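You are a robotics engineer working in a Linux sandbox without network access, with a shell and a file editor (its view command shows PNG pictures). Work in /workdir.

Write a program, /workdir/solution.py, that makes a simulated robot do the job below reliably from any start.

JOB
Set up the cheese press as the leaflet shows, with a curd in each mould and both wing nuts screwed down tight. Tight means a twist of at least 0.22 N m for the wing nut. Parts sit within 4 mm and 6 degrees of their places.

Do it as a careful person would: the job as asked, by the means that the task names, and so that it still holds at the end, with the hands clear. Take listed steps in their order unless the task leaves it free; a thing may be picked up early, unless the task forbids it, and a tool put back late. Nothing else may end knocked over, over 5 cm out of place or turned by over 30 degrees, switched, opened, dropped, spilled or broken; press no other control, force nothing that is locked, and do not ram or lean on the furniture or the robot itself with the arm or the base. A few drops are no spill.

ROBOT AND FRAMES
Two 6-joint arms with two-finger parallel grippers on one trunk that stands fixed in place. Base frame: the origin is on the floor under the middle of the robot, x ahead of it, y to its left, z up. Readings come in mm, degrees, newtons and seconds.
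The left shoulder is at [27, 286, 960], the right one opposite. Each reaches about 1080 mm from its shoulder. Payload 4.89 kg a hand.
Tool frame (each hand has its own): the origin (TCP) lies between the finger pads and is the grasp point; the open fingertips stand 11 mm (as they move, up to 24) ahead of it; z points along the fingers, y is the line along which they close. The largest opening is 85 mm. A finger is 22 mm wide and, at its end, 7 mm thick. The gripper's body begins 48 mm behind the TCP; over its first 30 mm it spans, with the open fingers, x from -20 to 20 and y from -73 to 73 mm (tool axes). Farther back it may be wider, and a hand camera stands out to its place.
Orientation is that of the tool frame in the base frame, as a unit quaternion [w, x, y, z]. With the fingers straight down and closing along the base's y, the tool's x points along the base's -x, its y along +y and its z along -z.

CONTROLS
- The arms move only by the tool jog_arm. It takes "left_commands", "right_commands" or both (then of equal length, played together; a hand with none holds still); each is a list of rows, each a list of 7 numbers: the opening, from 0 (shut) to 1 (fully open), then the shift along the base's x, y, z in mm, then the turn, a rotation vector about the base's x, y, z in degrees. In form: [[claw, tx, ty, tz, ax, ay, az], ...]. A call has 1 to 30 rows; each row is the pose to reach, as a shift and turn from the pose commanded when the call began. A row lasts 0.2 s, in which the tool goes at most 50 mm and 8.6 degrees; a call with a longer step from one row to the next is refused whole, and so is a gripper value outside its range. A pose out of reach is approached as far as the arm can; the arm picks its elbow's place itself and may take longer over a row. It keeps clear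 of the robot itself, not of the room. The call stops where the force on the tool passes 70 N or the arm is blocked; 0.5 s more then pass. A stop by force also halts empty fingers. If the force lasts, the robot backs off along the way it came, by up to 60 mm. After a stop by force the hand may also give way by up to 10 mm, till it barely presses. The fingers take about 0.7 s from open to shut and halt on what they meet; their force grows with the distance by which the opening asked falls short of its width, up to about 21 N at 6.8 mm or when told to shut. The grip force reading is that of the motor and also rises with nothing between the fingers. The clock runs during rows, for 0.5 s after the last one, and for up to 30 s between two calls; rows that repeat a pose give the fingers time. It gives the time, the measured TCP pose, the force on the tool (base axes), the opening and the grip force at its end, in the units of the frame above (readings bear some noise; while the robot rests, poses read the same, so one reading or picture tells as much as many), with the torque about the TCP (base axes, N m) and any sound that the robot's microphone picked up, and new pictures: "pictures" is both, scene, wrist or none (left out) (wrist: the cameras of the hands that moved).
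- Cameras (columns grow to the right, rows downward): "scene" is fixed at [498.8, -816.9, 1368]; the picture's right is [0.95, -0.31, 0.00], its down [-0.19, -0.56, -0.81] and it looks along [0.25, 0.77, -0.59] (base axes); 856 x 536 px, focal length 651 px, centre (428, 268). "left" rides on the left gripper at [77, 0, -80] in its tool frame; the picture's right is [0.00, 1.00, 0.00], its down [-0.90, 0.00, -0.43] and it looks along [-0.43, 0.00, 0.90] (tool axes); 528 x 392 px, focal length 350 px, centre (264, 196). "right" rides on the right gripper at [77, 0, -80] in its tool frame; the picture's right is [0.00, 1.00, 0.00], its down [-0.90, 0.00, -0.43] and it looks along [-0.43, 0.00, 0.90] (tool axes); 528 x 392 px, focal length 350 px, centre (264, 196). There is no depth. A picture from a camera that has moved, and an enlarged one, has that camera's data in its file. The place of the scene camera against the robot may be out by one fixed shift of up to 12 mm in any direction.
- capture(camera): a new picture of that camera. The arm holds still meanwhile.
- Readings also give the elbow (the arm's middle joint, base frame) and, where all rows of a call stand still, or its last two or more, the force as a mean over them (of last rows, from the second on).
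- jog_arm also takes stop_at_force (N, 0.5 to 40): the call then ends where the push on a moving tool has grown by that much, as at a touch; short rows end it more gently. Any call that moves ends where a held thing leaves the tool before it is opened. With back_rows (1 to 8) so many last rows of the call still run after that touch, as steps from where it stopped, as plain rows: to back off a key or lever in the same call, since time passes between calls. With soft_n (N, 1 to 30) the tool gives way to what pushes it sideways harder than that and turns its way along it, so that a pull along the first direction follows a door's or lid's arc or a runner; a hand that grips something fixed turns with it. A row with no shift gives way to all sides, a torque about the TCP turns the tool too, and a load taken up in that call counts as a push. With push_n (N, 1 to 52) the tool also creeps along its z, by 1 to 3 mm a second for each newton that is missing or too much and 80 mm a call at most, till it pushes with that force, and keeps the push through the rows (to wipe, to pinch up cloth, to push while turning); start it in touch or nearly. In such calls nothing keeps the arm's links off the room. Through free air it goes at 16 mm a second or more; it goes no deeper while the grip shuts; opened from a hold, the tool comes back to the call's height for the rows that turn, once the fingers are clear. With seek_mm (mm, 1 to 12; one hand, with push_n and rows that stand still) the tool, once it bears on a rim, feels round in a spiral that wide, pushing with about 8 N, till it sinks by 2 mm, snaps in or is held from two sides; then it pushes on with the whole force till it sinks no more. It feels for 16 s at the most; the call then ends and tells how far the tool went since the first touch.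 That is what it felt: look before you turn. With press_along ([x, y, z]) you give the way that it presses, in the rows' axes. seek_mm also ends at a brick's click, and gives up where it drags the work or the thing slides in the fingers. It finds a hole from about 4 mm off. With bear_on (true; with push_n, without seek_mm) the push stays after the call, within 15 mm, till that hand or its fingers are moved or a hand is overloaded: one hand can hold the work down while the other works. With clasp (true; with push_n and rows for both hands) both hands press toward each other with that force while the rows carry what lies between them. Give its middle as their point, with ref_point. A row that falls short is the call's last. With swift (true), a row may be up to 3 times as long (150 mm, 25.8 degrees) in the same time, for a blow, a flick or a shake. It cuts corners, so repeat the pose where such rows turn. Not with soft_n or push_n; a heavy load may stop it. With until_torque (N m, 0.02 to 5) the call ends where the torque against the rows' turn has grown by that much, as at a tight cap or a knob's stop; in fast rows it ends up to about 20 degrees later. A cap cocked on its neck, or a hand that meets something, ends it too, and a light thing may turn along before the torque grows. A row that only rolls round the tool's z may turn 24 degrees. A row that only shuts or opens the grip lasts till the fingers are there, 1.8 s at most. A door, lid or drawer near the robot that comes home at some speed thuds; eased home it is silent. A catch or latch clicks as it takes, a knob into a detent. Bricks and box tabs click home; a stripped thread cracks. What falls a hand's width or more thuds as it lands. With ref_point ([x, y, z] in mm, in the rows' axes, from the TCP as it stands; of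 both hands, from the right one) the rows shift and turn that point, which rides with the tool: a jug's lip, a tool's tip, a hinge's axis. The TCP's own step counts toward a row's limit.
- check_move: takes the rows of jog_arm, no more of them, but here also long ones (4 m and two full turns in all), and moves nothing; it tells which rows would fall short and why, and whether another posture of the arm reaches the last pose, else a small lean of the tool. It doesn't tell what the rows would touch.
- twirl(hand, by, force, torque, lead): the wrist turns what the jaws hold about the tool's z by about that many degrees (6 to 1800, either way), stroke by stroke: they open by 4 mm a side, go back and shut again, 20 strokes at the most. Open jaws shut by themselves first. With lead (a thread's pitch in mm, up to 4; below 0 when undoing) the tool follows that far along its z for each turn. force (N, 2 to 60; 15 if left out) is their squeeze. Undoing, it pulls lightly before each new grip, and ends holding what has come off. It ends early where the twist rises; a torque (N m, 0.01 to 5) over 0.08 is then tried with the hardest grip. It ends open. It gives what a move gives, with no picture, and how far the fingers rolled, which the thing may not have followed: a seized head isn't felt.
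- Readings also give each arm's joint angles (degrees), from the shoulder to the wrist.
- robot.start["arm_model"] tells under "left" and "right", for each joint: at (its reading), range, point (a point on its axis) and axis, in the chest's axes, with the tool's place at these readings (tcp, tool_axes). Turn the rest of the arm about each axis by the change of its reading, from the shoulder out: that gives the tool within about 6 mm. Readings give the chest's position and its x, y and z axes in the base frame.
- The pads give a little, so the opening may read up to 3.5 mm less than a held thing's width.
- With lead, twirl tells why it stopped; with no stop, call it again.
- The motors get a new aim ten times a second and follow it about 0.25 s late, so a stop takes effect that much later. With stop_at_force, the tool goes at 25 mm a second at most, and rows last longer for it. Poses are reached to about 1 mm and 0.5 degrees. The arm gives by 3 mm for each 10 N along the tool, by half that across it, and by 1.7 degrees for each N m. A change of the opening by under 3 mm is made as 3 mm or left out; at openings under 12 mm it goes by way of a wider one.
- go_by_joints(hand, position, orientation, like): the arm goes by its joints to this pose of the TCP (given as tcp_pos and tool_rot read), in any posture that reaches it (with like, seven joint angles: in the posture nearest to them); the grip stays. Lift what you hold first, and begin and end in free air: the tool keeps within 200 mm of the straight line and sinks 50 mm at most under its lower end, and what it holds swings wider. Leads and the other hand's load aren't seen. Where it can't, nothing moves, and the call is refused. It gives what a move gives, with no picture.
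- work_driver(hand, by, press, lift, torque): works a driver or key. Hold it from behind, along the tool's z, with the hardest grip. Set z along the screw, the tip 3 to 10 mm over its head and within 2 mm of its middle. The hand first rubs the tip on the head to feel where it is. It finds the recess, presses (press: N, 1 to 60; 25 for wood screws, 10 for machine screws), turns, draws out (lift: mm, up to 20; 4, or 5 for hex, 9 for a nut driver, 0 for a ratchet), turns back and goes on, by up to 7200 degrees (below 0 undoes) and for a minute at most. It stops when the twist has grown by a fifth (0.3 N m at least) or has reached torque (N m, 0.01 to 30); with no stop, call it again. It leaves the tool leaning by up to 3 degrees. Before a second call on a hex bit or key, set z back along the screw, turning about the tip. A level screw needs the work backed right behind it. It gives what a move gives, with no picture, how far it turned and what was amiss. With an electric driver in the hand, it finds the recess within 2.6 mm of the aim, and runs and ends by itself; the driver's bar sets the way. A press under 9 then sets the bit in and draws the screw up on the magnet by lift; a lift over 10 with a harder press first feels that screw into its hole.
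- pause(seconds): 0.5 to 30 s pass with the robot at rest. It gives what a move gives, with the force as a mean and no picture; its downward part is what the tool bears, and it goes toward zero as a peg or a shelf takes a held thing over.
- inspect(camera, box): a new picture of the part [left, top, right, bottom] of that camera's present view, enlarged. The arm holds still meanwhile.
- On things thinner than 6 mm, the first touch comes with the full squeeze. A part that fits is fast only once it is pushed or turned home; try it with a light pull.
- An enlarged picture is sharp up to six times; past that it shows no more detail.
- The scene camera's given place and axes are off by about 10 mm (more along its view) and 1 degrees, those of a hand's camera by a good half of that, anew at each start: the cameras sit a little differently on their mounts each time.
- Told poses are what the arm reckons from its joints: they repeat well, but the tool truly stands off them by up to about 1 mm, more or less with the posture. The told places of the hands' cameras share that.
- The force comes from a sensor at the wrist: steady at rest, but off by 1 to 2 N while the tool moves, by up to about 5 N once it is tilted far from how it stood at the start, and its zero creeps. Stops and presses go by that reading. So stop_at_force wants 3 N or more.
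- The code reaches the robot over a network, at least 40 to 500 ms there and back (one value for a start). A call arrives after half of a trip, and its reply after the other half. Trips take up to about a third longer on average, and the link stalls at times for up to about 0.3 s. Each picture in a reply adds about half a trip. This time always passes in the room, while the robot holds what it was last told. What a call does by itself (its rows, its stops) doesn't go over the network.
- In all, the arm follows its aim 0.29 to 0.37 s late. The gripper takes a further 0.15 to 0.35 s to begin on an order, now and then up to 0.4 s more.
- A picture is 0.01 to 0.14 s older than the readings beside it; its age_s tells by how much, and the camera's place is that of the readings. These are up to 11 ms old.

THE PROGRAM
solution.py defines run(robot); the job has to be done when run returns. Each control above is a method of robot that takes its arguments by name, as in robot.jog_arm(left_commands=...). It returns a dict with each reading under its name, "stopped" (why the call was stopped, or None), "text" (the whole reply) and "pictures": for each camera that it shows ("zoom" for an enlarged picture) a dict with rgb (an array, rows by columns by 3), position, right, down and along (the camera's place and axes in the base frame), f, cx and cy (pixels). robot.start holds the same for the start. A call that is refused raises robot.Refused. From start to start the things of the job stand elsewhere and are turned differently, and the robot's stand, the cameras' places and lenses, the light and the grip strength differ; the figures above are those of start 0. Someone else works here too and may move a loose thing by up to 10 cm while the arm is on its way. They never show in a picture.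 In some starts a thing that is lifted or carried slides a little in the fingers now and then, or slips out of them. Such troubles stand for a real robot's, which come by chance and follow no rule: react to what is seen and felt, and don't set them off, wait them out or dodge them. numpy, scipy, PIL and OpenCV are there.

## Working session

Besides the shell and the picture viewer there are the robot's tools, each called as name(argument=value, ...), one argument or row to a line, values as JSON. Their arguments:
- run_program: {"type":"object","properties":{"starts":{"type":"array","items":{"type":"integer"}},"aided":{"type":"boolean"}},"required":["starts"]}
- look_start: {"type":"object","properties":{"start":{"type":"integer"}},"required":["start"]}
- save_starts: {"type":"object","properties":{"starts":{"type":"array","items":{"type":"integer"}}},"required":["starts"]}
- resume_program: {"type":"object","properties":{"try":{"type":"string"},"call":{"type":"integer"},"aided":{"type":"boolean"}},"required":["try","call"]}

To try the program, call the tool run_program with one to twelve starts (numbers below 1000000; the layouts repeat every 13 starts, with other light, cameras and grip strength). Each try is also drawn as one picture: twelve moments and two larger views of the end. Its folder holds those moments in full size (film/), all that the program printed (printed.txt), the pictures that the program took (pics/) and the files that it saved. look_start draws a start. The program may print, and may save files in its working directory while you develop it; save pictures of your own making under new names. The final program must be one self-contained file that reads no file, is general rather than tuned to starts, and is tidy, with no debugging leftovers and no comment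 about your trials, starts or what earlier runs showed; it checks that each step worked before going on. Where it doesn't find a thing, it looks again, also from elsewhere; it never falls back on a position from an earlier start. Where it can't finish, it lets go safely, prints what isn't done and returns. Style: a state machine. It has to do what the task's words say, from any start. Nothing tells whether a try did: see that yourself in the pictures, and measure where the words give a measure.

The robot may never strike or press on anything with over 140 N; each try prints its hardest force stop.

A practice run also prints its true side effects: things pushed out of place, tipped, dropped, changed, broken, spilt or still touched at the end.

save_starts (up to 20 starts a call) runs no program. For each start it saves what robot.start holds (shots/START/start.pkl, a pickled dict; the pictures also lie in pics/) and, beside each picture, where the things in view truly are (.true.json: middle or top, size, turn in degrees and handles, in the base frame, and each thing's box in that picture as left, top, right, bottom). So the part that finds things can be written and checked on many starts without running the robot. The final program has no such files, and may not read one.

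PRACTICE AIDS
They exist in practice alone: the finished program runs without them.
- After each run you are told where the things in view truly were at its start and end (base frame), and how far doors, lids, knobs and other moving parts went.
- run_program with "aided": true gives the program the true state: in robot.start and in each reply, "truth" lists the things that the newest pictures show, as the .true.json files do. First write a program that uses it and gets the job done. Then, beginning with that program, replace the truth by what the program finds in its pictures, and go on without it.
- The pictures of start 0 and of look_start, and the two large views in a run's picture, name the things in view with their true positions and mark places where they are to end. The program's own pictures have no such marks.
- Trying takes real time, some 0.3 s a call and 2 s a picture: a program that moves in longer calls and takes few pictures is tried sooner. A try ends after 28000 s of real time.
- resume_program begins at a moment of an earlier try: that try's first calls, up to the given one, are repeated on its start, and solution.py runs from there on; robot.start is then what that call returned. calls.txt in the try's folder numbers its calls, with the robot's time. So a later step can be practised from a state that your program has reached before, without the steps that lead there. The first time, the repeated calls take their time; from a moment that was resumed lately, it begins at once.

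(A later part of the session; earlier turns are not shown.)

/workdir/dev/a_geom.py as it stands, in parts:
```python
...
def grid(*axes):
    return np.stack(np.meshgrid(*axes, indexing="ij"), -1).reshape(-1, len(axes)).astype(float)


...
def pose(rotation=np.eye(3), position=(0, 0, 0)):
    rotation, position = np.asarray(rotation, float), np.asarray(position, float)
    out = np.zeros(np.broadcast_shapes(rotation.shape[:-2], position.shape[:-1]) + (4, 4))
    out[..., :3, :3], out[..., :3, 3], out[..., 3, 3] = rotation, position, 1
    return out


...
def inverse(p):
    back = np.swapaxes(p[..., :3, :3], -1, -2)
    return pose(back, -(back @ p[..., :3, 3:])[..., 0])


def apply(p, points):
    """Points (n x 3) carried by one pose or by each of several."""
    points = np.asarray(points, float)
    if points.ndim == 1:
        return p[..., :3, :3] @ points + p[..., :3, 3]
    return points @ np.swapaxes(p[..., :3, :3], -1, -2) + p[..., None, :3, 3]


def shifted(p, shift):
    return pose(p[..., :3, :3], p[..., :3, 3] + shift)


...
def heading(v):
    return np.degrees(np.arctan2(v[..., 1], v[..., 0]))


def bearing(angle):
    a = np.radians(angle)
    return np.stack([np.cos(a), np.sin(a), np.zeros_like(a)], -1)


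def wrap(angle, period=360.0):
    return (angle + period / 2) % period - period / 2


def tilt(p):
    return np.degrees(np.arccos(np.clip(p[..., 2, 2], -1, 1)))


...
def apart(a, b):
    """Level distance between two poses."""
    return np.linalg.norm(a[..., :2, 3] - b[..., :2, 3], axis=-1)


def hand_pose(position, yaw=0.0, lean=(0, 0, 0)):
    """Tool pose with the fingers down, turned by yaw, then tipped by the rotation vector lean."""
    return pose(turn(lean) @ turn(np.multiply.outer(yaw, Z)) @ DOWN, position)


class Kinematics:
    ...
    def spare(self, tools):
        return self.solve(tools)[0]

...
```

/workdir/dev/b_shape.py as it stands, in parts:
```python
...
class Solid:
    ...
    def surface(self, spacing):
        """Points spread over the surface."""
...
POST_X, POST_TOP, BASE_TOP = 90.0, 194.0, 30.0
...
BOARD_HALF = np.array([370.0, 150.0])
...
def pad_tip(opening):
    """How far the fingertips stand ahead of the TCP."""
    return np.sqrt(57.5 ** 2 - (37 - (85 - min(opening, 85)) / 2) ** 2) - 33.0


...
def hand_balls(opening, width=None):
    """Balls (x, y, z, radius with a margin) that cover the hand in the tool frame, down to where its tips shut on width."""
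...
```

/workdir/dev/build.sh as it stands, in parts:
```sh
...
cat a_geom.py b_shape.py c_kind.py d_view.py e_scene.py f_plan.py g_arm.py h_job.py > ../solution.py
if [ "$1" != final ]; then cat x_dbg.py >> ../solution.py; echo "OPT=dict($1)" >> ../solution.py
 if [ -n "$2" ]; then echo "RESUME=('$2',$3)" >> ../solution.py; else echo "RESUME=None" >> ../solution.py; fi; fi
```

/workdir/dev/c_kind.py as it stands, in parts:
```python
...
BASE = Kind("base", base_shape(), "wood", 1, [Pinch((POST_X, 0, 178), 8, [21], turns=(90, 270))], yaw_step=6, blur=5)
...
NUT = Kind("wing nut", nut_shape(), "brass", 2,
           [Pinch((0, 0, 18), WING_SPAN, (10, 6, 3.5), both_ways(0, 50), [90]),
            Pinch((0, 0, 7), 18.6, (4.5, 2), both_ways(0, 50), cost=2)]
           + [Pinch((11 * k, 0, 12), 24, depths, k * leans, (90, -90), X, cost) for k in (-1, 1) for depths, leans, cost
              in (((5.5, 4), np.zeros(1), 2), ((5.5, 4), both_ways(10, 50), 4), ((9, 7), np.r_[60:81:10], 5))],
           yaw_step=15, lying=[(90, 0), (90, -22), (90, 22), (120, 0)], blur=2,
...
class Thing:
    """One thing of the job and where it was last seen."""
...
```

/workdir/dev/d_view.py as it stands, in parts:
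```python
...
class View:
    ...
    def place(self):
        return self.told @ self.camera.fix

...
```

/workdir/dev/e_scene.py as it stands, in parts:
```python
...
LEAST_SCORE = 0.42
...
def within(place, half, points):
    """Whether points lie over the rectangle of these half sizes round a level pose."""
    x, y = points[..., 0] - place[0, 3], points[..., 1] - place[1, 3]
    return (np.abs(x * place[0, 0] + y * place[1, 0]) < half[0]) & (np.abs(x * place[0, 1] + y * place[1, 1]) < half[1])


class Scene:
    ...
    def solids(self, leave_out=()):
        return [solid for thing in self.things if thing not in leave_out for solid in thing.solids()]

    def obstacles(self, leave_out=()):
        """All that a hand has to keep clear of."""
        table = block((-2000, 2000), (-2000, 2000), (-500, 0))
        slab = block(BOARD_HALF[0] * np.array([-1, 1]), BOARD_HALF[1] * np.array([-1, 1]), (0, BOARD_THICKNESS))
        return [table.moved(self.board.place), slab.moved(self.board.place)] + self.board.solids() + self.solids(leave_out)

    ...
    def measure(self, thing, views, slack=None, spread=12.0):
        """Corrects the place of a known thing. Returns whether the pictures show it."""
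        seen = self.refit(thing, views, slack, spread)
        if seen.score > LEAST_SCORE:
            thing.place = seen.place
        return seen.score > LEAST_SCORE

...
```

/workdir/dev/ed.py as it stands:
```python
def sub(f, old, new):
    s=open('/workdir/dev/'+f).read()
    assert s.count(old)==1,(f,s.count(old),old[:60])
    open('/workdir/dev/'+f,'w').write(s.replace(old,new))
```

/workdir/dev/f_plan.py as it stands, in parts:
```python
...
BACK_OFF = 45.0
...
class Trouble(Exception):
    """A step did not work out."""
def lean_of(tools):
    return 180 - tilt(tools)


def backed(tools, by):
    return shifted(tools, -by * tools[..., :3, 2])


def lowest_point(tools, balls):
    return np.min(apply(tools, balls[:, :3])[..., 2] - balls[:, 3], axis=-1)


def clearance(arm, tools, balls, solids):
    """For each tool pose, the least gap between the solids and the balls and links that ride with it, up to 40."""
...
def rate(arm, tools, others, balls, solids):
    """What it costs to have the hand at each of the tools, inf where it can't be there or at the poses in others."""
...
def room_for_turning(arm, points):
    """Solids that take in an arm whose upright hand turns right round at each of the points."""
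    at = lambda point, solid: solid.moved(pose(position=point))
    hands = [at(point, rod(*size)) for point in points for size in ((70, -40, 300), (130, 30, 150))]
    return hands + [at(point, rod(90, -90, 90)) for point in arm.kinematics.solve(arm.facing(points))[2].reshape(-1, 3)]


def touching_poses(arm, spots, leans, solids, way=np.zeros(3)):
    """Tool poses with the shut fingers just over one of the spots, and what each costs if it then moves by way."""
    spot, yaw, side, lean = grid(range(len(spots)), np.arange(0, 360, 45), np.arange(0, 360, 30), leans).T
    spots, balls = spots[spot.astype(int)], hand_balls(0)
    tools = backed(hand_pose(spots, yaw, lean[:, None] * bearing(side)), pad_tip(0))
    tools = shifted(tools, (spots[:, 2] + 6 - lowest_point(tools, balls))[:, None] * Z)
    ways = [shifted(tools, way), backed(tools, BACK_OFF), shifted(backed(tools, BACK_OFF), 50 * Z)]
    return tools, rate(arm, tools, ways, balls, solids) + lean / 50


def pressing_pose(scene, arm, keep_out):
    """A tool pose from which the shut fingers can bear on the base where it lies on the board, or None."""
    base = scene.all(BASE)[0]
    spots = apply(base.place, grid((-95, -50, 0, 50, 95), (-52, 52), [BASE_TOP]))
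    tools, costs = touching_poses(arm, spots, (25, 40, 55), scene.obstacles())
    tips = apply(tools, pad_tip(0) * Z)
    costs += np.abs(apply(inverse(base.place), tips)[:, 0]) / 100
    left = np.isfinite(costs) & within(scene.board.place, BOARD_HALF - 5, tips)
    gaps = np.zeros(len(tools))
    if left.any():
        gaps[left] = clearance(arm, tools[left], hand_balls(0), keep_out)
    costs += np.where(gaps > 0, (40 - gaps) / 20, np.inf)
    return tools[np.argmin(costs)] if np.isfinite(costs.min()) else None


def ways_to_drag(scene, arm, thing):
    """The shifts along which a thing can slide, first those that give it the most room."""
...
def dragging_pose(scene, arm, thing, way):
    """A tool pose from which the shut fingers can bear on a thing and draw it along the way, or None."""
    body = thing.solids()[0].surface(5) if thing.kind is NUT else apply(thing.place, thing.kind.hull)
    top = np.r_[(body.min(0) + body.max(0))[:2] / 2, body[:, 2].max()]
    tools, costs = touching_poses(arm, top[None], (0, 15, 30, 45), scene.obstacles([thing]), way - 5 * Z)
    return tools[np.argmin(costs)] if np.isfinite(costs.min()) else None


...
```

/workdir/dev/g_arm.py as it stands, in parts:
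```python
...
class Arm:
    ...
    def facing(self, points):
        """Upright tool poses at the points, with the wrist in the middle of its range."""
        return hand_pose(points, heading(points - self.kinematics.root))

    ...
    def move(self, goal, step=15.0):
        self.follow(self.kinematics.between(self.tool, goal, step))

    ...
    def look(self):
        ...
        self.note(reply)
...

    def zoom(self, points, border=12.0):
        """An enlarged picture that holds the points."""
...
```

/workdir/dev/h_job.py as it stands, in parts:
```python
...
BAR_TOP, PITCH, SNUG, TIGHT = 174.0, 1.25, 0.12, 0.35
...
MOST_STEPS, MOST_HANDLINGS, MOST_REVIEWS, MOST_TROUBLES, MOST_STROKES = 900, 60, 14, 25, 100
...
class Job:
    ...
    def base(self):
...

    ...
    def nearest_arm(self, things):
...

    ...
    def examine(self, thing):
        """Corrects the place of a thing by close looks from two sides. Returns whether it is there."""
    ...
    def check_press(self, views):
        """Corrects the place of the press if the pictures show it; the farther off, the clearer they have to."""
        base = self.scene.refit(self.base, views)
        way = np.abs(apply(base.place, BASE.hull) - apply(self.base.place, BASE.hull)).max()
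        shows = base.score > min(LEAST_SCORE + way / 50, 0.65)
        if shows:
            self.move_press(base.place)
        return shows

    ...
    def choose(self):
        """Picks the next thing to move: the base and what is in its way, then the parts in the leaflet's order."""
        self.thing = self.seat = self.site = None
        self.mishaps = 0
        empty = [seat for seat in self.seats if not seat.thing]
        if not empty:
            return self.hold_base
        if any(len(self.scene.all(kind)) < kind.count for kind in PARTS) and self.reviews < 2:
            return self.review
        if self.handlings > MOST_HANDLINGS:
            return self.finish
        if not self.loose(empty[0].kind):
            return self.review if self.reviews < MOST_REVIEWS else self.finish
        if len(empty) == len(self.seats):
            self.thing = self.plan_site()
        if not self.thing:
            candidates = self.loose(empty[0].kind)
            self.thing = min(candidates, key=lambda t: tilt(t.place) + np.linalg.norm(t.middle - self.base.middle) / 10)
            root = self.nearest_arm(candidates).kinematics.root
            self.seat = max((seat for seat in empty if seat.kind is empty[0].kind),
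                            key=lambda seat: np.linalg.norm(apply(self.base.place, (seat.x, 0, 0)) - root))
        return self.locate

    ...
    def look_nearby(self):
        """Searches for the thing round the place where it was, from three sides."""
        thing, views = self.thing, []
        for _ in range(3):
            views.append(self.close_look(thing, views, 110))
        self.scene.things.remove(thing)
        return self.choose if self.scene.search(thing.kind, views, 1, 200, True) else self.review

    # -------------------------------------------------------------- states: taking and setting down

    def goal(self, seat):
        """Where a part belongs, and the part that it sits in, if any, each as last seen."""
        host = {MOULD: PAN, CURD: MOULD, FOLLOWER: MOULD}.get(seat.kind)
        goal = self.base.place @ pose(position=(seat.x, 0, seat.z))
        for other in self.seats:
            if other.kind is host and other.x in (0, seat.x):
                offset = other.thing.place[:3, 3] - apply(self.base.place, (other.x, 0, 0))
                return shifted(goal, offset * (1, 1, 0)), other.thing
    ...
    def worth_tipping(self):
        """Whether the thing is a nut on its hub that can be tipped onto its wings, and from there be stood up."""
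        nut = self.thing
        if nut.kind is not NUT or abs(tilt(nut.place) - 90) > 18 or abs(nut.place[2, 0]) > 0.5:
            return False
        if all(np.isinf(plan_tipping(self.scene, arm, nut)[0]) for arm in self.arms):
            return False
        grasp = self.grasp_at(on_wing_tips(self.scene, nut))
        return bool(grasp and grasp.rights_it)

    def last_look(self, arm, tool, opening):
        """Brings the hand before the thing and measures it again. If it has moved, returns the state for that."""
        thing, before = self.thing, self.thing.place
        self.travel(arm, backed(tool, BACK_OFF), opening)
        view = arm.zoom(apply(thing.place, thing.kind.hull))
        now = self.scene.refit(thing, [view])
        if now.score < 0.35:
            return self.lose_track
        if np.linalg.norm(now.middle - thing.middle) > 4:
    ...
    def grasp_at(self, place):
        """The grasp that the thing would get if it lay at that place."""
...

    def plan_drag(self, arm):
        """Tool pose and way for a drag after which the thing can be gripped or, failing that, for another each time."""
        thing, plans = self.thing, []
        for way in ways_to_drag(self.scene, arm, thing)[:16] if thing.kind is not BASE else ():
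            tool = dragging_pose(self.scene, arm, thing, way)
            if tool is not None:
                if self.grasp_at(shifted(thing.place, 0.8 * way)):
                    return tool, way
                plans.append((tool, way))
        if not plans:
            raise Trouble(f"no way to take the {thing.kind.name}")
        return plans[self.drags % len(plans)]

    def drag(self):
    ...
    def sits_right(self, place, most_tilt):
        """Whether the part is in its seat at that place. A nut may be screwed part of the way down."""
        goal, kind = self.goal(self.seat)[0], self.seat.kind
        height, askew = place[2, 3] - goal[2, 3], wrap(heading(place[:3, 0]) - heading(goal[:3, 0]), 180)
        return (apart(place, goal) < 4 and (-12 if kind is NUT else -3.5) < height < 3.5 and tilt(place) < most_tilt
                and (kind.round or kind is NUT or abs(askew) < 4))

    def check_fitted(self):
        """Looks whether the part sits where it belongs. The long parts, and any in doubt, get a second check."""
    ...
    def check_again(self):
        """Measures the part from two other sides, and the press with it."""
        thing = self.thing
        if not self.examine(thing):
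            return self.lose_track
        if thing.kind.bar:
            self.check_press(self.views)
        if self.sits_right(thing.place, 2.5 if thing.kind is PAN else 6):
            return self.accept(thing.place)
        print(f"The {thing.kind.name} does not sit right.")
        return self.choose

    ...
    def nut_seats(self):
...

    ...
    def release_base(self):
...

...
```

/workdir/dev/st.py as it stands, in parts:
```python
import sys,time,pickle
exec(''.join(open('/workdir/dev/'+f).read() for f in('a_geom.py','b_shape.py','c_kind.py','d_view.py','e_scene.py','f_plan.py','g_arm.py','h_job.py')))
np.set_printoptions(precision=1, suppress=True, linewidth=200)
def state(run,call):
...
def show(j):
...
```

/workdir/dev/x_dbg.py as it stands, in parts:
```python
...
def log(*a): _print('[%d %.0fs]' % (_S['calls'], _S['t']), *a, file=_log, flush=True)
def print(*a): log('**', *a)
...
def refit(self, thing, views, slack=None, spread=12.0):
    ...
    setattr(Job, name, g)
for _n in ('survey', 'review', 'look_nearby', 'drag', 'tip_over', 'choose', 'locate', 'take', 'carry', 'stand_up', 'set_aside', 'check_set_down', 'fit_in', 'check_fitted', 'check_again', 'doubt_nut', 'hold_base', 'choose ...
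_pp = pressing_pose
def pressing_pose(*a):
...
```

```bash
cd /workdir/runs; for f in 02[3469]_*/log.txt; do grep -n -E 'Trouble.*(left the|show in the)' $f | while IFS=: read n rest; do echo "$(dirname $f) $(head -$n $f | grep -E 'CARRY|STAND_UP|FIT_IN|SET_ASIDE' | tail -1 | cut -c1-60) => $(echo $rest | cut -c1-12) $(tail -n +$n $f | grep -E 'RECOVER' | head -1 | cut -d']' -f2 | cut -c1-40) || $(tail -n +$n $f | grep -E 'LOCATE|CHECK_FITTED' | head -1 | cut -d']' -f2| cut -c1-50)"; done; done
```

```text
024_start15 [225 494s] CARRY wooden bar [ 819.7 -209.4  757.9] => [227 497s] 0  RECOVER wooden bar [ 819.4 -209.5  782. ||  LOCATE wooden bar [ 804.2 -157.6  753.2
024_start15 [489 1098s] STAND_UP wing nut [ 696.5 -206.   749.5] => [490 1103s]   RECOVER wing nut [ 696.5 -206.   749.5 ||  LOCATE wing nut [ 678.5 -186.6  750.7
024_start16 [154 312s] CARRY curd [845.  218.8 766.2] => [156 315s] 0  RECOVER curd [845.4 218.1 791.3 ||  LOCATE curd [839.7 187.4 766.5
024_start16 [157 316s] SET_ASIDE curd [845.4 218.1 791.3] => [159 322s] 0  RECOVER curd [848.7 226.8 785.8 ||  LOCATE curd [839.7 187.4 766.5
024_start16 [160 323s] SET_ASIDE curd [848.7 226.8 785.8] => [162 325s] 0  RECOVER curd [848.6 226.6 786.5 ||  LOCATE curd [839.7 187.4 766.5
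024_start16 [347 693s] SET_ASIDE wing nut [ 721.1 -107.8  776.1] => [348 697s] 0  RECOVER wing nut [ 721.1 -107.8  776.1 ||  LOCATE wing nut [ 728.6 -171.8  750.9
024_start18 [250 607s] FIT_IN spring [ 672.4 -201.   778.8] => [264 635s] 0  RECOVER red bar [ 894.8 -265.6  755.9 ||  LOCATE red bar [ 894.8 -266.3  755.1
024_start19 [361 780s] SET_ASIDE wing nut [1001.4 -289.7  774.2] => [362 785s] 0  RECOVER wing nut [1001.4 -289.7  774.2 ||  LOCATE wing nut [ 734.  -246.3  749.9
024_start19 [539 1143s] SET_ASIDE wing nut [ 729.5 -395.2  774. ] => [561 1187s]   RECOVER wing nut [ 730.1 -394.5  750.2 ||  LOCATE wing nut [ 726.  -401.   749.6
024_start20 [42 118s] CARRY base [849.7 -11.8 838.8] => [64 183s] 00  RECOVER pan [867.9 401.9 737.7 ||  LOCATE pan [868.1 400.2 737.3
024_start20 [165 443s] CARRY curd [776.3 153.5 766.2] => [167 446s] 0  RECOVER curd [776.5 153.5 790.5 ||  LOCATE curd [775.8 153.4 766.1
024_start20 [168 447s] SET_ASIDE curd [776.5 153.5 790.5] => [170 454s] 0  RECOVER curd [779.1 191.1 786.  ||  LOCATE curd [775.8 153.4 766.1
024_start20 [171 456s] SET_ASIDE curd [779.1 191.1 786. ] => [173 459s] 0  RECOVER curd [778.8 190.4 785.7 ||  LOCATE curd [775.8 153.4 766.1
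024_start20 [235 627s] SET_ASIDE curd [655.9 188.4 775.7] => [236 633s] 0  RECOVER curd [655.9 188.4 775.7 ||  LOCATE curd [752.2 210.4 763.1
024_start22 [351 736s] CARRY wing nut [ 856.  -154.   750.7] => [351 736s] 0  RECOVER wing nut [ 856.  -154.   750.7 ||  LOCATE wing nut [ 873.3 -151.5  750.7
024_start22 [483 987s] SET_ASIDE wing nut [ 864.2 -165.4  775.6] => [485 996s] 0  RECOVER wing nut [ 864.2 -165.4  775.6 ||  LOCATE wing nut [735.7 100.1 753. 
026_start26 [42 99s] CARRY base [823.2 -82.6 838.2] => [45 111s] 00  RECOVER base [820.6 -83.4 850.  ||  LOCATE base [835.4 -63.8 838.7
026_start26 [198 450s] CARRY follower [779.9 247.6 760.9] => [200 453s] 0  RECOVER follower [779.8 247.4 785.6 ||  LOCATE follower [772.4 177.9 760.8
026_start26 [297 664s] FIT_IN spring [ 701.5 -287.5  781.4] => [311 690s] 0  RECOVER spring [ 949.6 -279.9  756.1 ||  LOCATE spring [ 962.6 -202.   739.3
026_start27 [214 459s] CARRY wooden bar [ 914.7 -364.5  758.8] => [216 461s] 0  RECOVER wooden bar [ 915.1 -364.2  783. ||  LOCATE wooden bar [ 914.6 -364.8  759.6
026_start27 [309 652s] CARRY red bar [ 994.4 -364.7  758.2] => [311 654s] 0  RECOVER red bar [ 994.6 -364.6  783.1 ||  LOCATE red bar [ 985.9 -350.   758.4
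026_start33 [130 332s] CARRY curd [775.4 153.2 765.6] => [130 332s] 0  RECOVER curd [775.4 153.2 765.6 ||  LOCATE curd [850.3 135.6 765.4
026_start33 [332 827s] SET_ASIDE wing nut [ 724.  -194.4  774.6] => [334 836s] 0  RECOVER wing nut [ 724.  -194.4  774.6 ||  LOCATE wing nut [ 713.8 -177.4  750.4
026_start33 [493 1222s] STAND_UP wing nut [ 724.7 -301.4  749.5] => [494 1225s]   RECOVER wing nut [ 724.7 -301.4  749.5 ||  LOCATE wing nut [ 714.4 -291.4  750.3
029_start39 [187 431s] CARRY follower [906.  273.2 760.1] => [189 436s] 0  RECOVER follower [906.2 273.5 784.4 ||  LOCATE follower [834.5  78.3 759.6
029_start40 [243 532s] CARRY wooden bar [ 915.  -364.9  758.3] => [245 534s] 0  RECOVER wooden bar [ 915.6 -364.9  783. ||  LOCATE wooden bar [ 888.9 -324.5  758.3
029_start40 [354 766s] CARRY spring [ 840.8 -451.5  755.5] => [356 768s] 0  RECOVER spring [ 840.8 -451.4  779.7 ||  LOCATE spring [ 826.  -435.   751.5
029_start40 [498 1070s] STAND_UP wing nut [ 810.6 -328.9  749.8] => [499 1071s]   RECOVER wing nut [ 810.6 -328.9  749.8 ||  LOCATE wing nut [ 799.  -325.8  751.2
029_start42 [438 936s] CARRY wing nut [ 736.4 -291.1  753.6] => [440 940s] 0  RECOVER wing nut [ 736.4 -291.   778.6 ||  LOCATE wing nut [ 758.6 -115.1  751.1
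029_start42 [484 1032s] SET_ASIDE wing nut [ 758.8 -114.7  776.2] => [486 1042s]   RECOVER wing nut [ 758.8 -114.7  776.2 ||  LOCATE wing nut [ 717.5 -169.4  750.6
029_start44 [45 125s] CARRY base [730.8  -3.1 838.4] => [68 193s] 00  RECOVER pan [927.2 149.1 749.6 ||  LOCATE pan [926.4 148.3 749.5
029_start44 [156 420s] SET_ASIDE mould [585.4 177.3 780. ] => [172 463s] 0  RECOVER mould [847.5 277.3 770.9 ||  LOCATE mould [847.9 277.3 770.4
029_start44 [255 669s] CARRY curd [720.  235.  765.7] => [257 672s] 0  RECOVER curd [720.  235.4 791.  ||  LOCATE curd [722.3 235.9 765.9
029_start44 [481 1238s] SET_ASIDE wing nut [ 980.7 -161.   763.5] => [482 1240s]   RECOVER wing nut [ 980.7 -161.   763.5 ||  LOCATE wing nut [ 738.8 -228.2  749.4
029_start48 [819 1734s] CARRY wing nut [ 705.1 -202.3  921.3] => [821 1740s]   RECOVER wing nut [ 702.5 -204.   947.7 ||  CHECK_FITTED wing nut [ 710.2 -200.1  933. 
```

```bash
cd /workdir/runs/029_start44; awk -F'[[ ]' '$2>=505 && $2<=590' log.txt | cut -c1-200 | grep -v 'pin#' | head -70
```

```text
[516 1308s]    search base 1  7s []
[516 1308s]    fit#150 base 0.70/0.71 moved [ 0.4  0.2 -0. ] 0.0 tilt 0.0 z -0.0 ERR [ 0.1  0.1 -0.6] tilt 0
[516 1308s]    search wing nut 2  2s [('0.65', [739.0, -228.0, 749.0], 120), ('0.63', [1016.0, -201.0, 737.0], 119)]
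[516 1308s] LOCATE wing nut [ 738.8 -228.2  749.4]
[520 1327s]    fit#151 wing nut 0.67/0.85 moved [ 0.3 -0.4  0.1] 0.9 tilt 120.6 z 14.2 ERR [ 0.1  0.4 -0.5] tilt 120
[520 1327s] TAKE wing nut [ 739.1 -228.6  749.5]
[520 1327s]    grasp right lean 25 cost 3.2 [ 733.1 -233.7  767.3] 42.5 56.5 wing tips release lean 64 [ 703.5 -256.4  764.8]
[522 1335s]    fit#153 wing nut 0.80/0.85 moved [-0.3  0.2 -0. ] 1.9 tilt 118.8 z 13.8 ERR [-0.2  0.6 -0.5] tilt 120
[522 1335s]    fit#154 wing nut 0.72/0.82 moved [-0.1  0.2  0. ] 0.5 tilt 120.3 z 14.1 ERR [ 0.   0.6 -0.5] tilt 120
[523 1340s]    feel left None [ 0.1 -0.7  0.4]
[524 1342s]    feel left 3.4 [ 0.4 -0.2  1. ]
[526 1345s]    fingers 0 41.9 N 38.0 Tz 0.02 [-0.2 -0.7  0.5]
[526 1345s] STAND_UP wing nut [ 739.  -228.4  749.5]
[528 1353s]    fingers 56 56.4 N 0.1 Tz -0.39 [-2.4 -0.8  1.6]
[529 1355s] CHECK_SET_DOWN wing nut [ 692.1 -242.6  757. ]
[531 1359s]    fit#155 wing nut 0.77/0.80 moved [ 5.7 -1.6 -0. ] 9.1 tilt 0.0 z -0.0 ERR [-0.2 -0.1 -0.7] tilt 0
[531 1359s] LOCATE wing nut [ 702.8 -250.1  753.3]
[535 1367s]    fit#156 wing nut 0.71/0.78 moved [-0.  -0.4  0.1] 1.2 tilt 1.1 z 0.1 ERR [-0.2 -0.5 -0.6] tilt 0
[535 1367s] TAKE wing nut [ 702.8 -250.5  753.6]
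[535 1367s]    grasp right lean 0 cost 0.0 [ 702.8 -250.5  772.1] 42.0 56.0 0 release lean 0 [723.5  80.  953.8]
[537 1374s]    fit#158 wing nut 0.77/0.79 moved [-0.2 -0.2 -0.1] 0.0 tilt 0.0 z 0.2 ERR [-0.4 -0.8 -0.5] tilt 0
[537 1374s]    fit#159 wing nut 0.72/0.77 moved [-0.1 -0.1 -0.1] 0.1 tilt 0.0 z 0.2 ERR [-0.3 -0.6 -0.5] tilt 0
[538 1379s]    feel left None [-0.2 -0.1  1.1]
[539 1381s]    fingers 0 41.6 N 38.8 Tz 0.00 [ 0.4 -0.2  1.2]
[540 1383s] CARRY wing nut [ 702.7 -250.6  753.5]
[541 1383s]    held#160 wing nut 0.86 [ 0.   0.2 -0.4] [ 0.4 -1.5  0.7] | 0.85 [-0.4  0.2  0.2] [ 0.4 -1.4  0.9] ERR [-0.1 -0.2 -0.5] tilt 0
[543 1393s] FIT_IN wing nut [ 702.9 -250.2  778.5]
[544 1393s]    fit#161 base 0.80/0.83 moved [-0.1 -0.1  0. ] 0.1 tilt 0.0 z 0.0 ERR [-0.  -0.  -0.6] tilt 0
[545 1393s]    held#162 wing nut 0.88 [ 0.1  0.1 -0.4] [ 0.1 -2.   0.4] | 0.87 [-0.2  0.1 -0. ] [-0.1 -1.8  0.3] ERR [-0.1 -0.1 -0.1] tilt 2
[545 1393s]    post#163 0.92 42 [-0.1 -0.   0. ] [0.5 0.2]
[547 1400s]    feel left None [-0.6 -0.1  5.2]
[548 1401s]    fingers 56 56.1 N 0.1 Tz 0.01 [-0.5 -0.2  1.2]
[549 1403s] CHECK_FITTED wing nut [723.4  79.8 935.3]
[550 1403s]    fit#164 wing nut 0.58/0.77 moved [-0.4  0.2  0. ] 0.2 tilt 0.1 z 182.0 ERR [-0.   0.   0.3] tilt 0
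[550 1403s] LOCATE wing nut [1016.2 -200.9  737.1]
[554 1412s]    fit#165 wing nut 0.81/0.82 moved [ 0.3 -0.3  0.3] 1.4 tilt 120.5 z 2.0 ERR [-0.6 -0.2 -0.6] tilt 120
[554 1412s] TAKE wing nut [1016.4 -201.2  737.4]
[554 1412s] DRAG wing nut [1016.4 -201.2  737.4]
[554 1412s]    grasp right lean 20 cost 4.8 [1000.2 -224.1  755.1] 42.5 56.5 wing tips release lean 51 [ 697.2 -348.7  768.4]
[556 1421s]    feel left None [0.1 0.  0. ]
[557 1424s]    feel left None [ 0.4 -0.4  0.5]
[558 1426s] LOOK_NEARBY wing nut [1016.4 -201.2  737.4]
[564 1438s]    search wing nut 1 T 3s [('0.74', [1016.0, -201.0, 737.0], 120)]
[564 1438s] LOCATE wing nut [1016.4 -201.1  737.3]
[568 1450s]    fit#167 wing nut 0.73/0.77 moved [-0.1  0.1 -0.1] 0.8 tilt 120.6 z 1.9 ERR [-0.8 -0.1 -0.7] tilt 120
[568 1450s] TAKE wing nut [1016.2 -201.1  737.3]
[568 1450s] DRAG wing nut [1016.2 -201.1  737.3]
[568 1450s]    grasp right lean 20 cost 5.4 [1000.  -223.9  755.1] 42.5 56.5 wing tips release lean 51 [ 697.2 -288.9  768.5]
[570 1460s]    feel left None [ 0.2 -0.2  0.2]
[571 1464s]    feel left None [ 0.3 -0.2  0.8]
[572 1466s] LOOK_NEARBY wing nut [1016.2 -201.1  737.3]
[578 1478s]    search wing nut 1 T 3s [('0.75', [1016.0, -201.0, 737.0], 120)]
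[578 1478s] LOCATE wing nut [1016.4 -200.8  737. ]
[582 1490s]    fit#169 wing nut 0.74/0.78 moved [-0.2 -0.4  0.7] 0.8 tilt 120.6 z 2.2 ERR [-0.8 -0.1 -0.4] tilt 120
[582 1490s] TAKE wing nut [1016.2 -201.1  737.6]
[582 1490s] DRAG wing nut [1016.2 -201.1  737.6]
[582 1490s]    grasp right lean 20 cost 4.6 [1000.  -223.9  755.1] 42.5 56.5 wing tips release lean 51 [ 697.1 -288.9  768.2]
[584 1500s]    feel left None [ 0.5 -0.2  0.7]
[585 1504s]    feel left None [ 0.7 -0.5  0.8]
[586 1505s] LOOK_NEARBY wing nut [1016.2 -201.1  737.6]
```

```bash
cd /workdir; cat > /tmp/p.py <<'E'
exec(open('/workdir/dev/pv.py').read())
j=state('029_start44',550); show(j); j.choose(); th=j.thing; arm=j.nearest_arm([th])
tool,way=j.plan_drag(arm); print(arm.side,tool,way,'lean',lean_of(tool))
for d in (0,5,10,14,20):
    t=shifted(tool,-d*Z); print(d,'spare',arm.kinematics.spare(t),'gap to nut',clearance(arm,t[None],hand_balls(0),th.solids()),'lowest',lowest_point(t,hand_balls(0)))
b=hand_balls(0); p=apply(tool,b[:,:3]); k=np.argsort(p[:,2]-b[:,3])[:6]; print(np.c_[p[k],b[k,3]])
body=th.solids()[0].surface(5); print(body.min(0),body.max(0),body[np.argmax(body[:,2])])
print(pad_tip(0))
E
OMP_NUM_THREADS=1 python3 /tmp/p.py; sed -n 554,560p runs/029_start44/calls.txt; ls runs/029_start44/film
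```

```text
board [794.6 -10.  729.4] -90.04215387681245
  base        [719.  -10.  838.4] on board [  0.  -75.6 109. ] z axis [ -0.  -0. 100.] x [  -5. -100.   -0.] 
  leaflet     [1138.6   23.3  861.4] on board [-33.6 343.9 132. ] z axis [  0.   0. 100.] x [  -5. -100.    0.] 
  pan         [718.9  -9.7 777.5] on board [ -0.2 -75.7  48.1] z axis [ -0.  -0. 100.] x [  4. 100.   0.] P
  mould       [717.5 -41.3 802.1] on board [ 31.3 -77.   72.7] z axis [ -0.  -0. 100.] x [-100.    5.   -0.] P
  mould       [720.4  22.3 802.1] on board [-32.3 -74.3  72.7] z axis [ -0.  -0. 100.] x [ 21. -98.  -0.] P
  curd        [717.2 -41.7 797.4] on board [ 31.7 -77.4  68. ] z axis [ -0.  -0. 100.] x [ 84. -54.  -0.] P
  red bar     [718.5  -9.6 909.4] on board [ -0.4 -76.1 180. ] z axis [ -0.  -0. 100.] x [  5. 100.   0.] P
  wooden bar  [718.4 -10.1 866.4] on board [  0.1 -76.2 137. ] z axis [ -0.   0. 100.] x [  -5. -100.    0.] P
  curd        [721.1  22.9 797.4] on board [-32.9 -73.6  68. ] z axis [ -0.  -0. 100.] x [-95.  30.  -0.] P
  spring      [723.8  78.1 887.8] on board [-88.1 -70.9 158.4] z axis [ -0.  -0. 100.] x [-67.  74.  -0.] P
  spring      [715.1 -98.1 887.8] on board [ 88.1 -79.5 158.3] z axis [ -0.  -0. 100.] x [74. 67.  0.] P
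  follower    [717.9 -41.  840. ] on board [ 31.  -76.7 110.6] z axis [ -0.  -0. 100.] x [54. 84.  0.] P
  follower    [720.2  22.1 840. ] on board [-32.1 -74.5 110.6] z axis [ -0.  -0. 100.] x [  -5. -100.   -0.] P
  wing nut    [723.   80.  935.3] on board [-90.  -71.7 205.9] z axis [ -0.   0. 100.] x [  4. 100.   0.] P
  wing nut    [1016.2 -200.9  737.1] on board [190.7 221.7   7.7] z axis [ 67. -55. -49.] x [64. 77.  1.] 
right [[  -0.9    0.1    0.4 1001.4]
 [  -0.1    1.    -0.3 -191.3]
 [  -0.4   -0.3   -0.9  785.5]
 [   0.     0.     0.     1. ]] [-24.7 -24.7   0. ] lean 30.0
0 spare 33.72621926507361 gap to nut [10.8] lowest 757.0579998679195
5 spare 33.67794023029478 gap to nut [6.6] lowest 752.0579998679195
10 spare 33.59774882774843 gap to nut [2.6] lowest 747.0579998679195
14 spare 33.51062525524878 gap to nut [-1.] lowest 743.0579998679195
20 spare 33.341672008443766 gap to nut [-5.3] lowest 737.0579998679195
[[1002.4 -190.8  757.9    0.8]
 [1002.  -198.   759.7    0.8]
 [1002.  -198.   759.7    0.8]
 [1003.9 -193.2  763.6    4.5]
 [1001.5 -205.3  761.6    0.8]
 [1003.4 -200.5  765.5    4.5]]
[1001.3 -208.2  729.5] [1022.4 -186.6  751.1] [1011.6 -197.3  751.1]
24.23635208501674
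554 1412.8 s inspect
555 1416.9 s jog_arm
556 1420.8 s jog_arm
557 1424.4 s jog_arm
558 1426.0 s jog_arm
559 1428.0 s jog_arm
560 1428.4 s inspect
00_0s.png
01_51s.png
02_122s.png
03_200s.png
04_306s.png
05_483s.png
06_689s.png
07_1005s.png
08_1175s.png
09_1450s.png
10_1702s.png
11_2029s.png
```

```bash
cd /workdir/dev; python3 - <<'E'
from ed import sub
sub('f_plan.py','''    """Tool poses with the shut fingers just over one of the spots, and what each costs if it then moves by way."""
    spot, yaw, side, lean = grid(range(len(spots)), np.arange(0, 360, 45), np.arange(0, 360, 30), leans).T
    spots, balls = spots[spot.astype(int)], hand_balls(0)
    tools = backed(hand_pose(spots, yaw, lean[:, None] * bearing(side)), pad_tip(0))
    tools = shifted(tools, (spots[:, 2] + 6 - lowest_point(tools, balls))[:, None] * Z)
    ways = [shifted(tools, way), backed(tools, BACK_OFF), shifted(backed(tools, BACK_OFF), 50 * Z)]
    return tools, rate(arm, tools, ways, balls, solids) + lean / 50
''','''    """Tool poses with the lowest part of the shut fingertips just over one of the spots, that spot for each, and what
    each costs if it then moves by way."""
    spot, yaw, side, lean = grid(range(len(spots)), np.arange(0, 360, 45), np.arange(0, 360, 30), leans).T
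    spots, balls = spots[spot.astype(int)], hand_balls(0)
    tools = hand_pose((0, 0, 0), yaw, lean[:, None] * bearing(side))
    corners = apply(tools, grid((-11, 11), (-7.5, 7.5), [pad_tip(0)]))
    low = np.exp(corners[..., 2:].min(1, keepdims=True) - corners[..., 2:])
    tools = shifted(tools, spots + 7 * Z - np.sum(low * corners, 1) / low.sum(1))
    ways = [shifted(tools, way), backed(tools, BACK_OFF), shifted(backed(tools, BACK_OFF), 50 * Z)]
    return tools, spots, rate(arm, tools, ways, balls, solids) + lean / 50
''')
sub('f_plan.py','''    spots = apply(base.place, grid((-95, -50, 0, 50, 95), (-52, 52), [BASE_TOP]))
    tools, costs = touching_poses(arm, spots, (25, 40, 55), scene.obstacles())
    tips = apply(tools, pad_tip(0) * Z)
    costs += np.abs(apply(inverse(base.place), tips)[:, 0]) / 100
    left = np.isfinite(costs) & within(scene.board.place, BOARD_HALF - 5, tips)
''','''    spots = apply(base.place, grid((-95, -50, 0, 50, 95), (-56, 56), [BASE_TOP]))
    tools, spots, costs = touching_poses(arm, spots, (25, 40, 55), scene.obstacles())
    costs += np.abs(apply(inverse(base.place), spots)[:, 0]) / 100
    left = np.isfinite(costs) & within(scene.board.place, BOARD_HALF - 2, spots)
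''')
sub('f_plan.py','''    tools, costs = touching_poses(arm, top[None], (0, 15, 30, 45), scene.obstacles([thing]), way - 5 * Z)
''','''    tools, _, costs = touching_poses(arm, top[None], (0, 15, 30, 45), scene.obstacles([thing]), way - 5 * Z)
''')
sub('h_job.py','''        thing, plans = self.thing, []
        for way in ways_to_drag(self.scene, arm, thing)[:16] if thing.kind is not BASE else ():
            tool = dragging_pose(self.scene, arm, thing, way)
            if tool is not None:
                if self.grasp_at(shifted(thing.place, 0.8 * way)):
                    return tool, way
                plans.append((tool, way))
        if not plans:
            raise Trouble(f"no way to take the {thing.kind.name}")
        return plans[self.drags % len(plans)]
''','''        thing, helpful, others = self.thing, [], []
        for way in ways_to_drag(self.scene, arm, thing)[:16] if thing.kind is not BASE else ():
            tool = dragging_pose(self.scene, arm, thing, way) if len(helpful) <= self.drags % 4 else None
            if tool is not None:
                (helpful if self.grasp_at(shifted(thing.place, 0.8 * way)) else others).append((tool, way))
        if not helpful + others:
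            raise Trouble(f"no way to take the {thing.kind.name}")
        return helpful[-1] if helpful else others[self.drags % len(others)]
''')
sub('h_job.py','''        """Tool pose and way for a drag after which the thing can be gripped or, failing that, for another each time."""''','''        """Tool pose and way for a drag, another each time, and if possible one after which the thing can be gripped."""''')
sub('h_job.py','''        shows = base.score > min(LEAST_SCORE + way / 50, 0.65)
''','''        shows = base.score > min(LEAST_SCORE + way / 50, 0.65) or (base.support > 0.65 and way < 3)
''')
sub('h_job.py','''        if not empty:
            return self.hold_base
''','''        if not empty:
            return self.hold_base if self.reviews <= MOST_REVIEWS else self.finish
''')
sub('h_job.py','''            return self.review if self.reviews < MOST_REVIEWS else self.finish
        if len(empty)''','''            return self.look_in_seats if self.reviews < MOST_REVIEWS else self.finish
        if len(empty)''')
sub('h_job.py','''    # -------------------------------------------------------------- states: taking and setting down
''','''    def look_in_seats(self):
        """Looks whether the part that is wanted next, and is nowhere to be seen, has fallen into a seat or onto it."""
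        empty = [seat for seat in self.seats if not seat.thing]
        for seat in empty:
            self.seat, self.thing = seat, Thing(seat.kind, self.base.place @ pose(position=(seat.x, 0, seat.z)))
            if seat.kind is empty[0].kind and self.reviews % 4 == 2 and self.examine(self.thing):
                self.scene.things.append(self.thing)
                return self.check_again
        return self.review

    # -------------------------------------------------------------- states: taking and setting down
''')
sub('h_job.py','''        """Whether the part is in its seat at that place. A nut may be screwed part of the way down."""
        goal, kind = self.goal(self.seat)[0], self.seat.kind
        height, askew = place[2, 3] - goal[2, 3], wrap(heading(place[:3, 0]) - heading(goal[:3, 0]), 180)
        return (apart(place, goal) < 4 and (-12 if kind is NUT else -3.5) < height < 3.5 and tilt(place) < most_tilt
                and (kind.round or kind is NUT or abs(askew) < 4))
''','''        """Whether the part is in its seat at that place. A nut may be screwed part of the way down."""
        goal, kind = self.goal(self.seat)[0], self.seat.kind
        height, askew = place[2, 3] - goal[2, 3], wrap(heading(place[:3, 0]) - heading(goal[:3, 0]), 180)
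        if kind is NUT:
            return apart(place, goal) < 7 and -16 < height < 3.5 and tilt(place) < most_tilt
        return apart(place, goal) < 4 and abs(height) < 3.5 and tilt(place) < most_tilt and (kind.round or abs(askew) < 4)
''')
sub('h_job.py','''        if thing.kind.bar:
            self.check_press(self.views)
        if self.sits_right''','''        self.check_press(self.views + [self.arm.look()])
        if self.sits_right''')
sub('h_job.py','''        nut = self.thing
        return self.scene.measure(nut, [self.worker.zoom(apply(nut.place, NUT.hull))], (*slack, 0.05, 0.05, 10), spread)

    def doubt_nut(self):
        """Takes both hands off the press, to see from elsewhere whether the nut is still on its post."""
        self.losses += 1
        self.worker.move(shifted(self.worker.tool, 30 * Z))
        self.release_base()
        self.seat.thing = None
''','''        nut = self.thing
        seen = self.scene.refit(nut, [self.worker.zoom(apply(nut.place, NUT.hull))], (*slack, 0.05, 0.05, 10), spread)
        if seen.score > 0.33:
            nut.place = seen.place
        return seen.score > 0.33

    def doubt_nut(self):
        """Takes both hands off the press, to see from elsewhere whether the nut is still on its post or, as one that
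        is screwed on can't have left it, where the press is."""
        self.losses += 1
        self.worker.move(shifted(self.worker.tool, 30 * Z))
        self.release_base()
        if self.thing.place[2, 3] < self.goal(self.seat)[0][2, 3] - PITCH:
            return self.review
        self.seat.thing = None
''')
sub('x_dbg.py',"'look_nearby', 'drag',","'look_nearby', 'look_in_seats', 'drag',")
E
cat > /tmp/p.py <<'E'
exec(open('/workdir/dev/pv.py').read())
j=state('029_start44',550); j.choose(); th=j.thing; arm=j.nearest_arm([th])
for j.drags in range(4):
    t0=time.time(); tool,way=j.plan_drag(arm); print(way,'lean',lean_of(tool),[clearance(arm,shifted(tool,-d*Z)[None],hand_balls(0),th.solids())[0].round(1) for d in (0,5,10)],time.time()-t0)
for run in sorted(glob.glob('/workdir/runs/02[469]_*')):
    r=os.path.basename(run); l=[x for x in open(run+'/log.txt') if 'HOLD_BASE' in x]
    if not l: continue
    j=state(r,int(l[0][1:].split()[0])); j.nut_seats()
    tops = np.array([seat.thing.middle + 30 * Z for seat in j.nut_seats()])
    w = max(j.arms, key=lambda arm: arm.kinematics.spare(arm.facing(tops)).min()); arm=j.arms[w is j.arms[0]]
    t=pressing_pose(j.scene,arm,room_for_turning(w,tops)); old=[x for x in open(run+'/log.txt') if 'pressing' in x][0]
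    print(r,None if t is None else (t[:3,3],t[:3,2]),old[old.find('pressing')+8:][:75].strip())
E
OMP_NUM_THREADS=1 python3 /tmp/p.py | sed 's/array//g'
```

```text
[-24.7 -24.7   0. ] lean 30.0 [np.float64(6.2), np.float64(1.2), np.float64(-2.5)] 0.47238850593566895
[-17.5 -30.3   0. ] lean 30.0 [np.float64(6.2), np.float64(1.2), np.float64(-2.5)] 0.88149094581604
[-30.3 -17.5   0. ] lean 30.0 [np.float64(6.2), np.float64(1.2), np.float64(-2.5)] 1.3421108722686768
[ -9.1 -33.8   0. ] lean 30.0 [np.float64(6.2), np.float64(1.2), np.float64(-2.5)] 1.7182881832122803
024_start14 (([827.8,  20.1, 801. ]), ([ 0.4, -0.7, -0.6])) (([828.3,  29.4, 800.8]), ([ 0.4, -0.7, -0.6]), ([-0.8, -0.
024_start15 (([697. ,   5.1, 801.2]), ([ 0.8, -0. , -0.6])) (([694.1,   7.2, 799.3]), ([ 0.8, -0. , -0.6]), ([-0., -1.,
024_start16 (([744.5, -18. , 802. ]), ([ 0.8, -0. , -0.6])) (([741.7, -16. , 800.1]), ([ 0.8, -0. , -0.6]), ([-0., -1.,
024_start20 (([768.4, -57.5, 801.5]), ([ 0.8, -0. , -0.6])) (([765.6, -55.5, 799.6]), ([ 0.8, -0. , -0.6]), ([-0., -1.,
024_start22 (([ 654.1, -107.9,  802.1]), ([ 0.6, -0. , -0.8])) (([ 652.3, -108.1,  804.2]), ([ 0.6, -0. , -0.8]), ([-0.8,
024_start23 (([787.4,  82.2, 800.9]), ([ 0.4, -0.7, -0.6])) (([787.9,  91.4, 800.7]), ([ 0.4, -0.7, -0.6]), ([ 0.8,  0.
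024_start24 (([728.7, -67.9, 804.3]), ([ 0.6, -0. , -0.8])) (([724.3, -67.9, 804.1]), ([ 0.6, -0. , -0.8]), ([-0.8, -0.
024_start25 (([781.7, -23.9, 798.8]), ([ 0.4, -0.7, -0.6])) (([782.2, -14.9, 798.6]), ([ 0.4, -0.7, -0.6]), ([-0.8, -0.
026_start27 (([832.5,  11.3, 801.5]), ([ 0.4, -0.7, -0.6])) (([833. ,  20.7, 801.3]), ([ 0.4, -0.7, -0.6]), ([ 0.8,  0.
026_start28 (([700.3,   7.2, 802.4]), ([ 0.8, -0. , -0.6])) (([697.3,   9.4, 800.5]), ([ 0.8, -0. , -0.6]), ([-0., -1.,
026_start29 (([749.1, -16.5, 799.5]), ([ 0.8, -0. , -0.6])) (([746.2, -14.4, 797.6]), ([ 0.8, -0. , -0.6]), ([-0., -1.,
026_start30 (([695.4, -43.6, 802.1]), ([ 0.6, -0. , -0.8])) (([693.6, -43.5, 804.1]), ([ 0.6, -0. , -0.8]), ([-0.8, -0.
026_start31 (([651.8,  -9.8, 802. ]), ([ 0.6, -0. , -0.8])) (([650.1,  -9.9, 804. ]), ([ 0.6, -0. , -0.8]), ([-0.8, -0.
026_start33 (([766.9, -60.5, 800.9]), ([ 0.8, -0. , -0.6])) (([764.1, -58.5, 799. ]), ([ 0.8, -0. , -0.6]), ([-0., -1.,
026_start36 (([687.2, -68.9, 803.6]), ([ 0.7, -0.4, -0.6])) (([685. , -64.1, 800.8]), ([ 0.7, -0.4, -0.6]), ([-0.6, -0.
029_start32 (([ 685.7, -199.9,  801.6]), ([ 0.8, -0. , -0.6])) (([ 681.3, -154.8,  799.8]), ([ 0.8, -0. , -0.6]), ([-0., -
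029_start34 (([692. , -37.9, 803.5]), ([ 0.6, -0.3, -0.8])) (([684.8, -43.1, 805. ]), ([ 0.6, -0.3, -0.8]), ([-0.5,  0.
029_start36 (([787.6,  81.6, 801.4]), ([ 0.4, -0.7, -0.6])) (([788.1,  90.8, 801.2]), ([ 0.4, -0.7, -0.6]), ([-0.8, -0.
029_start37 (([729.4, -68.1, 805.2]), ([ 0.6, -0. , -0.8])) (([725. , -68.1, 805. ]), ([ 0.6, -0. , -0.8]), ([-0.8, -0.
029_start38 (([789.9, -25.2, 800.8]), ([ 0.4, -0.7, -0.6])) (([790.4, -16.1, 800.6]), ([ 0.4, -0.7, -0.6]), ([ 0.8,  0.
029_start39 (([710.1, -73.3, 802.2]), ([ 0.6, -0.3, -0.8])) (([702.9, -78.5, 803.7]), ([ 0.6, -0.3, -0.8]), ([-0.5,  0.
029_start40 (([830.3,   8.9, 801.1]), ([ 0.4, -0.7, -0.6])) (([830.8,  18. , 801. ]), ([ 0.4, -0.7, -0.6]), ([ 0.8,  0.
029_start41 (([702.2,   5.2, 801.8]), ([ 0.8, -0. , -0.6])) (([699.3,   7.4, 800. ]), ([ 0.8, -0. , -0.6]), ([-0., -1.,
029_start42 (([744.1, -20.3, 802. ]), ([ 0.8, -0. , -0.6])) (([741.3, -18.3, 800.2]), ([ 0.8, -0. , -0.6]), ([-0., -1.,
029_start43 (([692. , -41.9, 802.2]), ([ 0.6, -0. , -0.8])) (([690.2, -41.8, 804.2]), ([ 0.6, -0. , -0.8]), ([-0.8, -0.
029_start48 (([ 638.5, -111.5,  799. ]), ([ 0.8, -0. , -0.6])) (([ 636.1, -111.4,  797.1]), ([ 0.8, -0. , -0.6]), ([-0., -
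```

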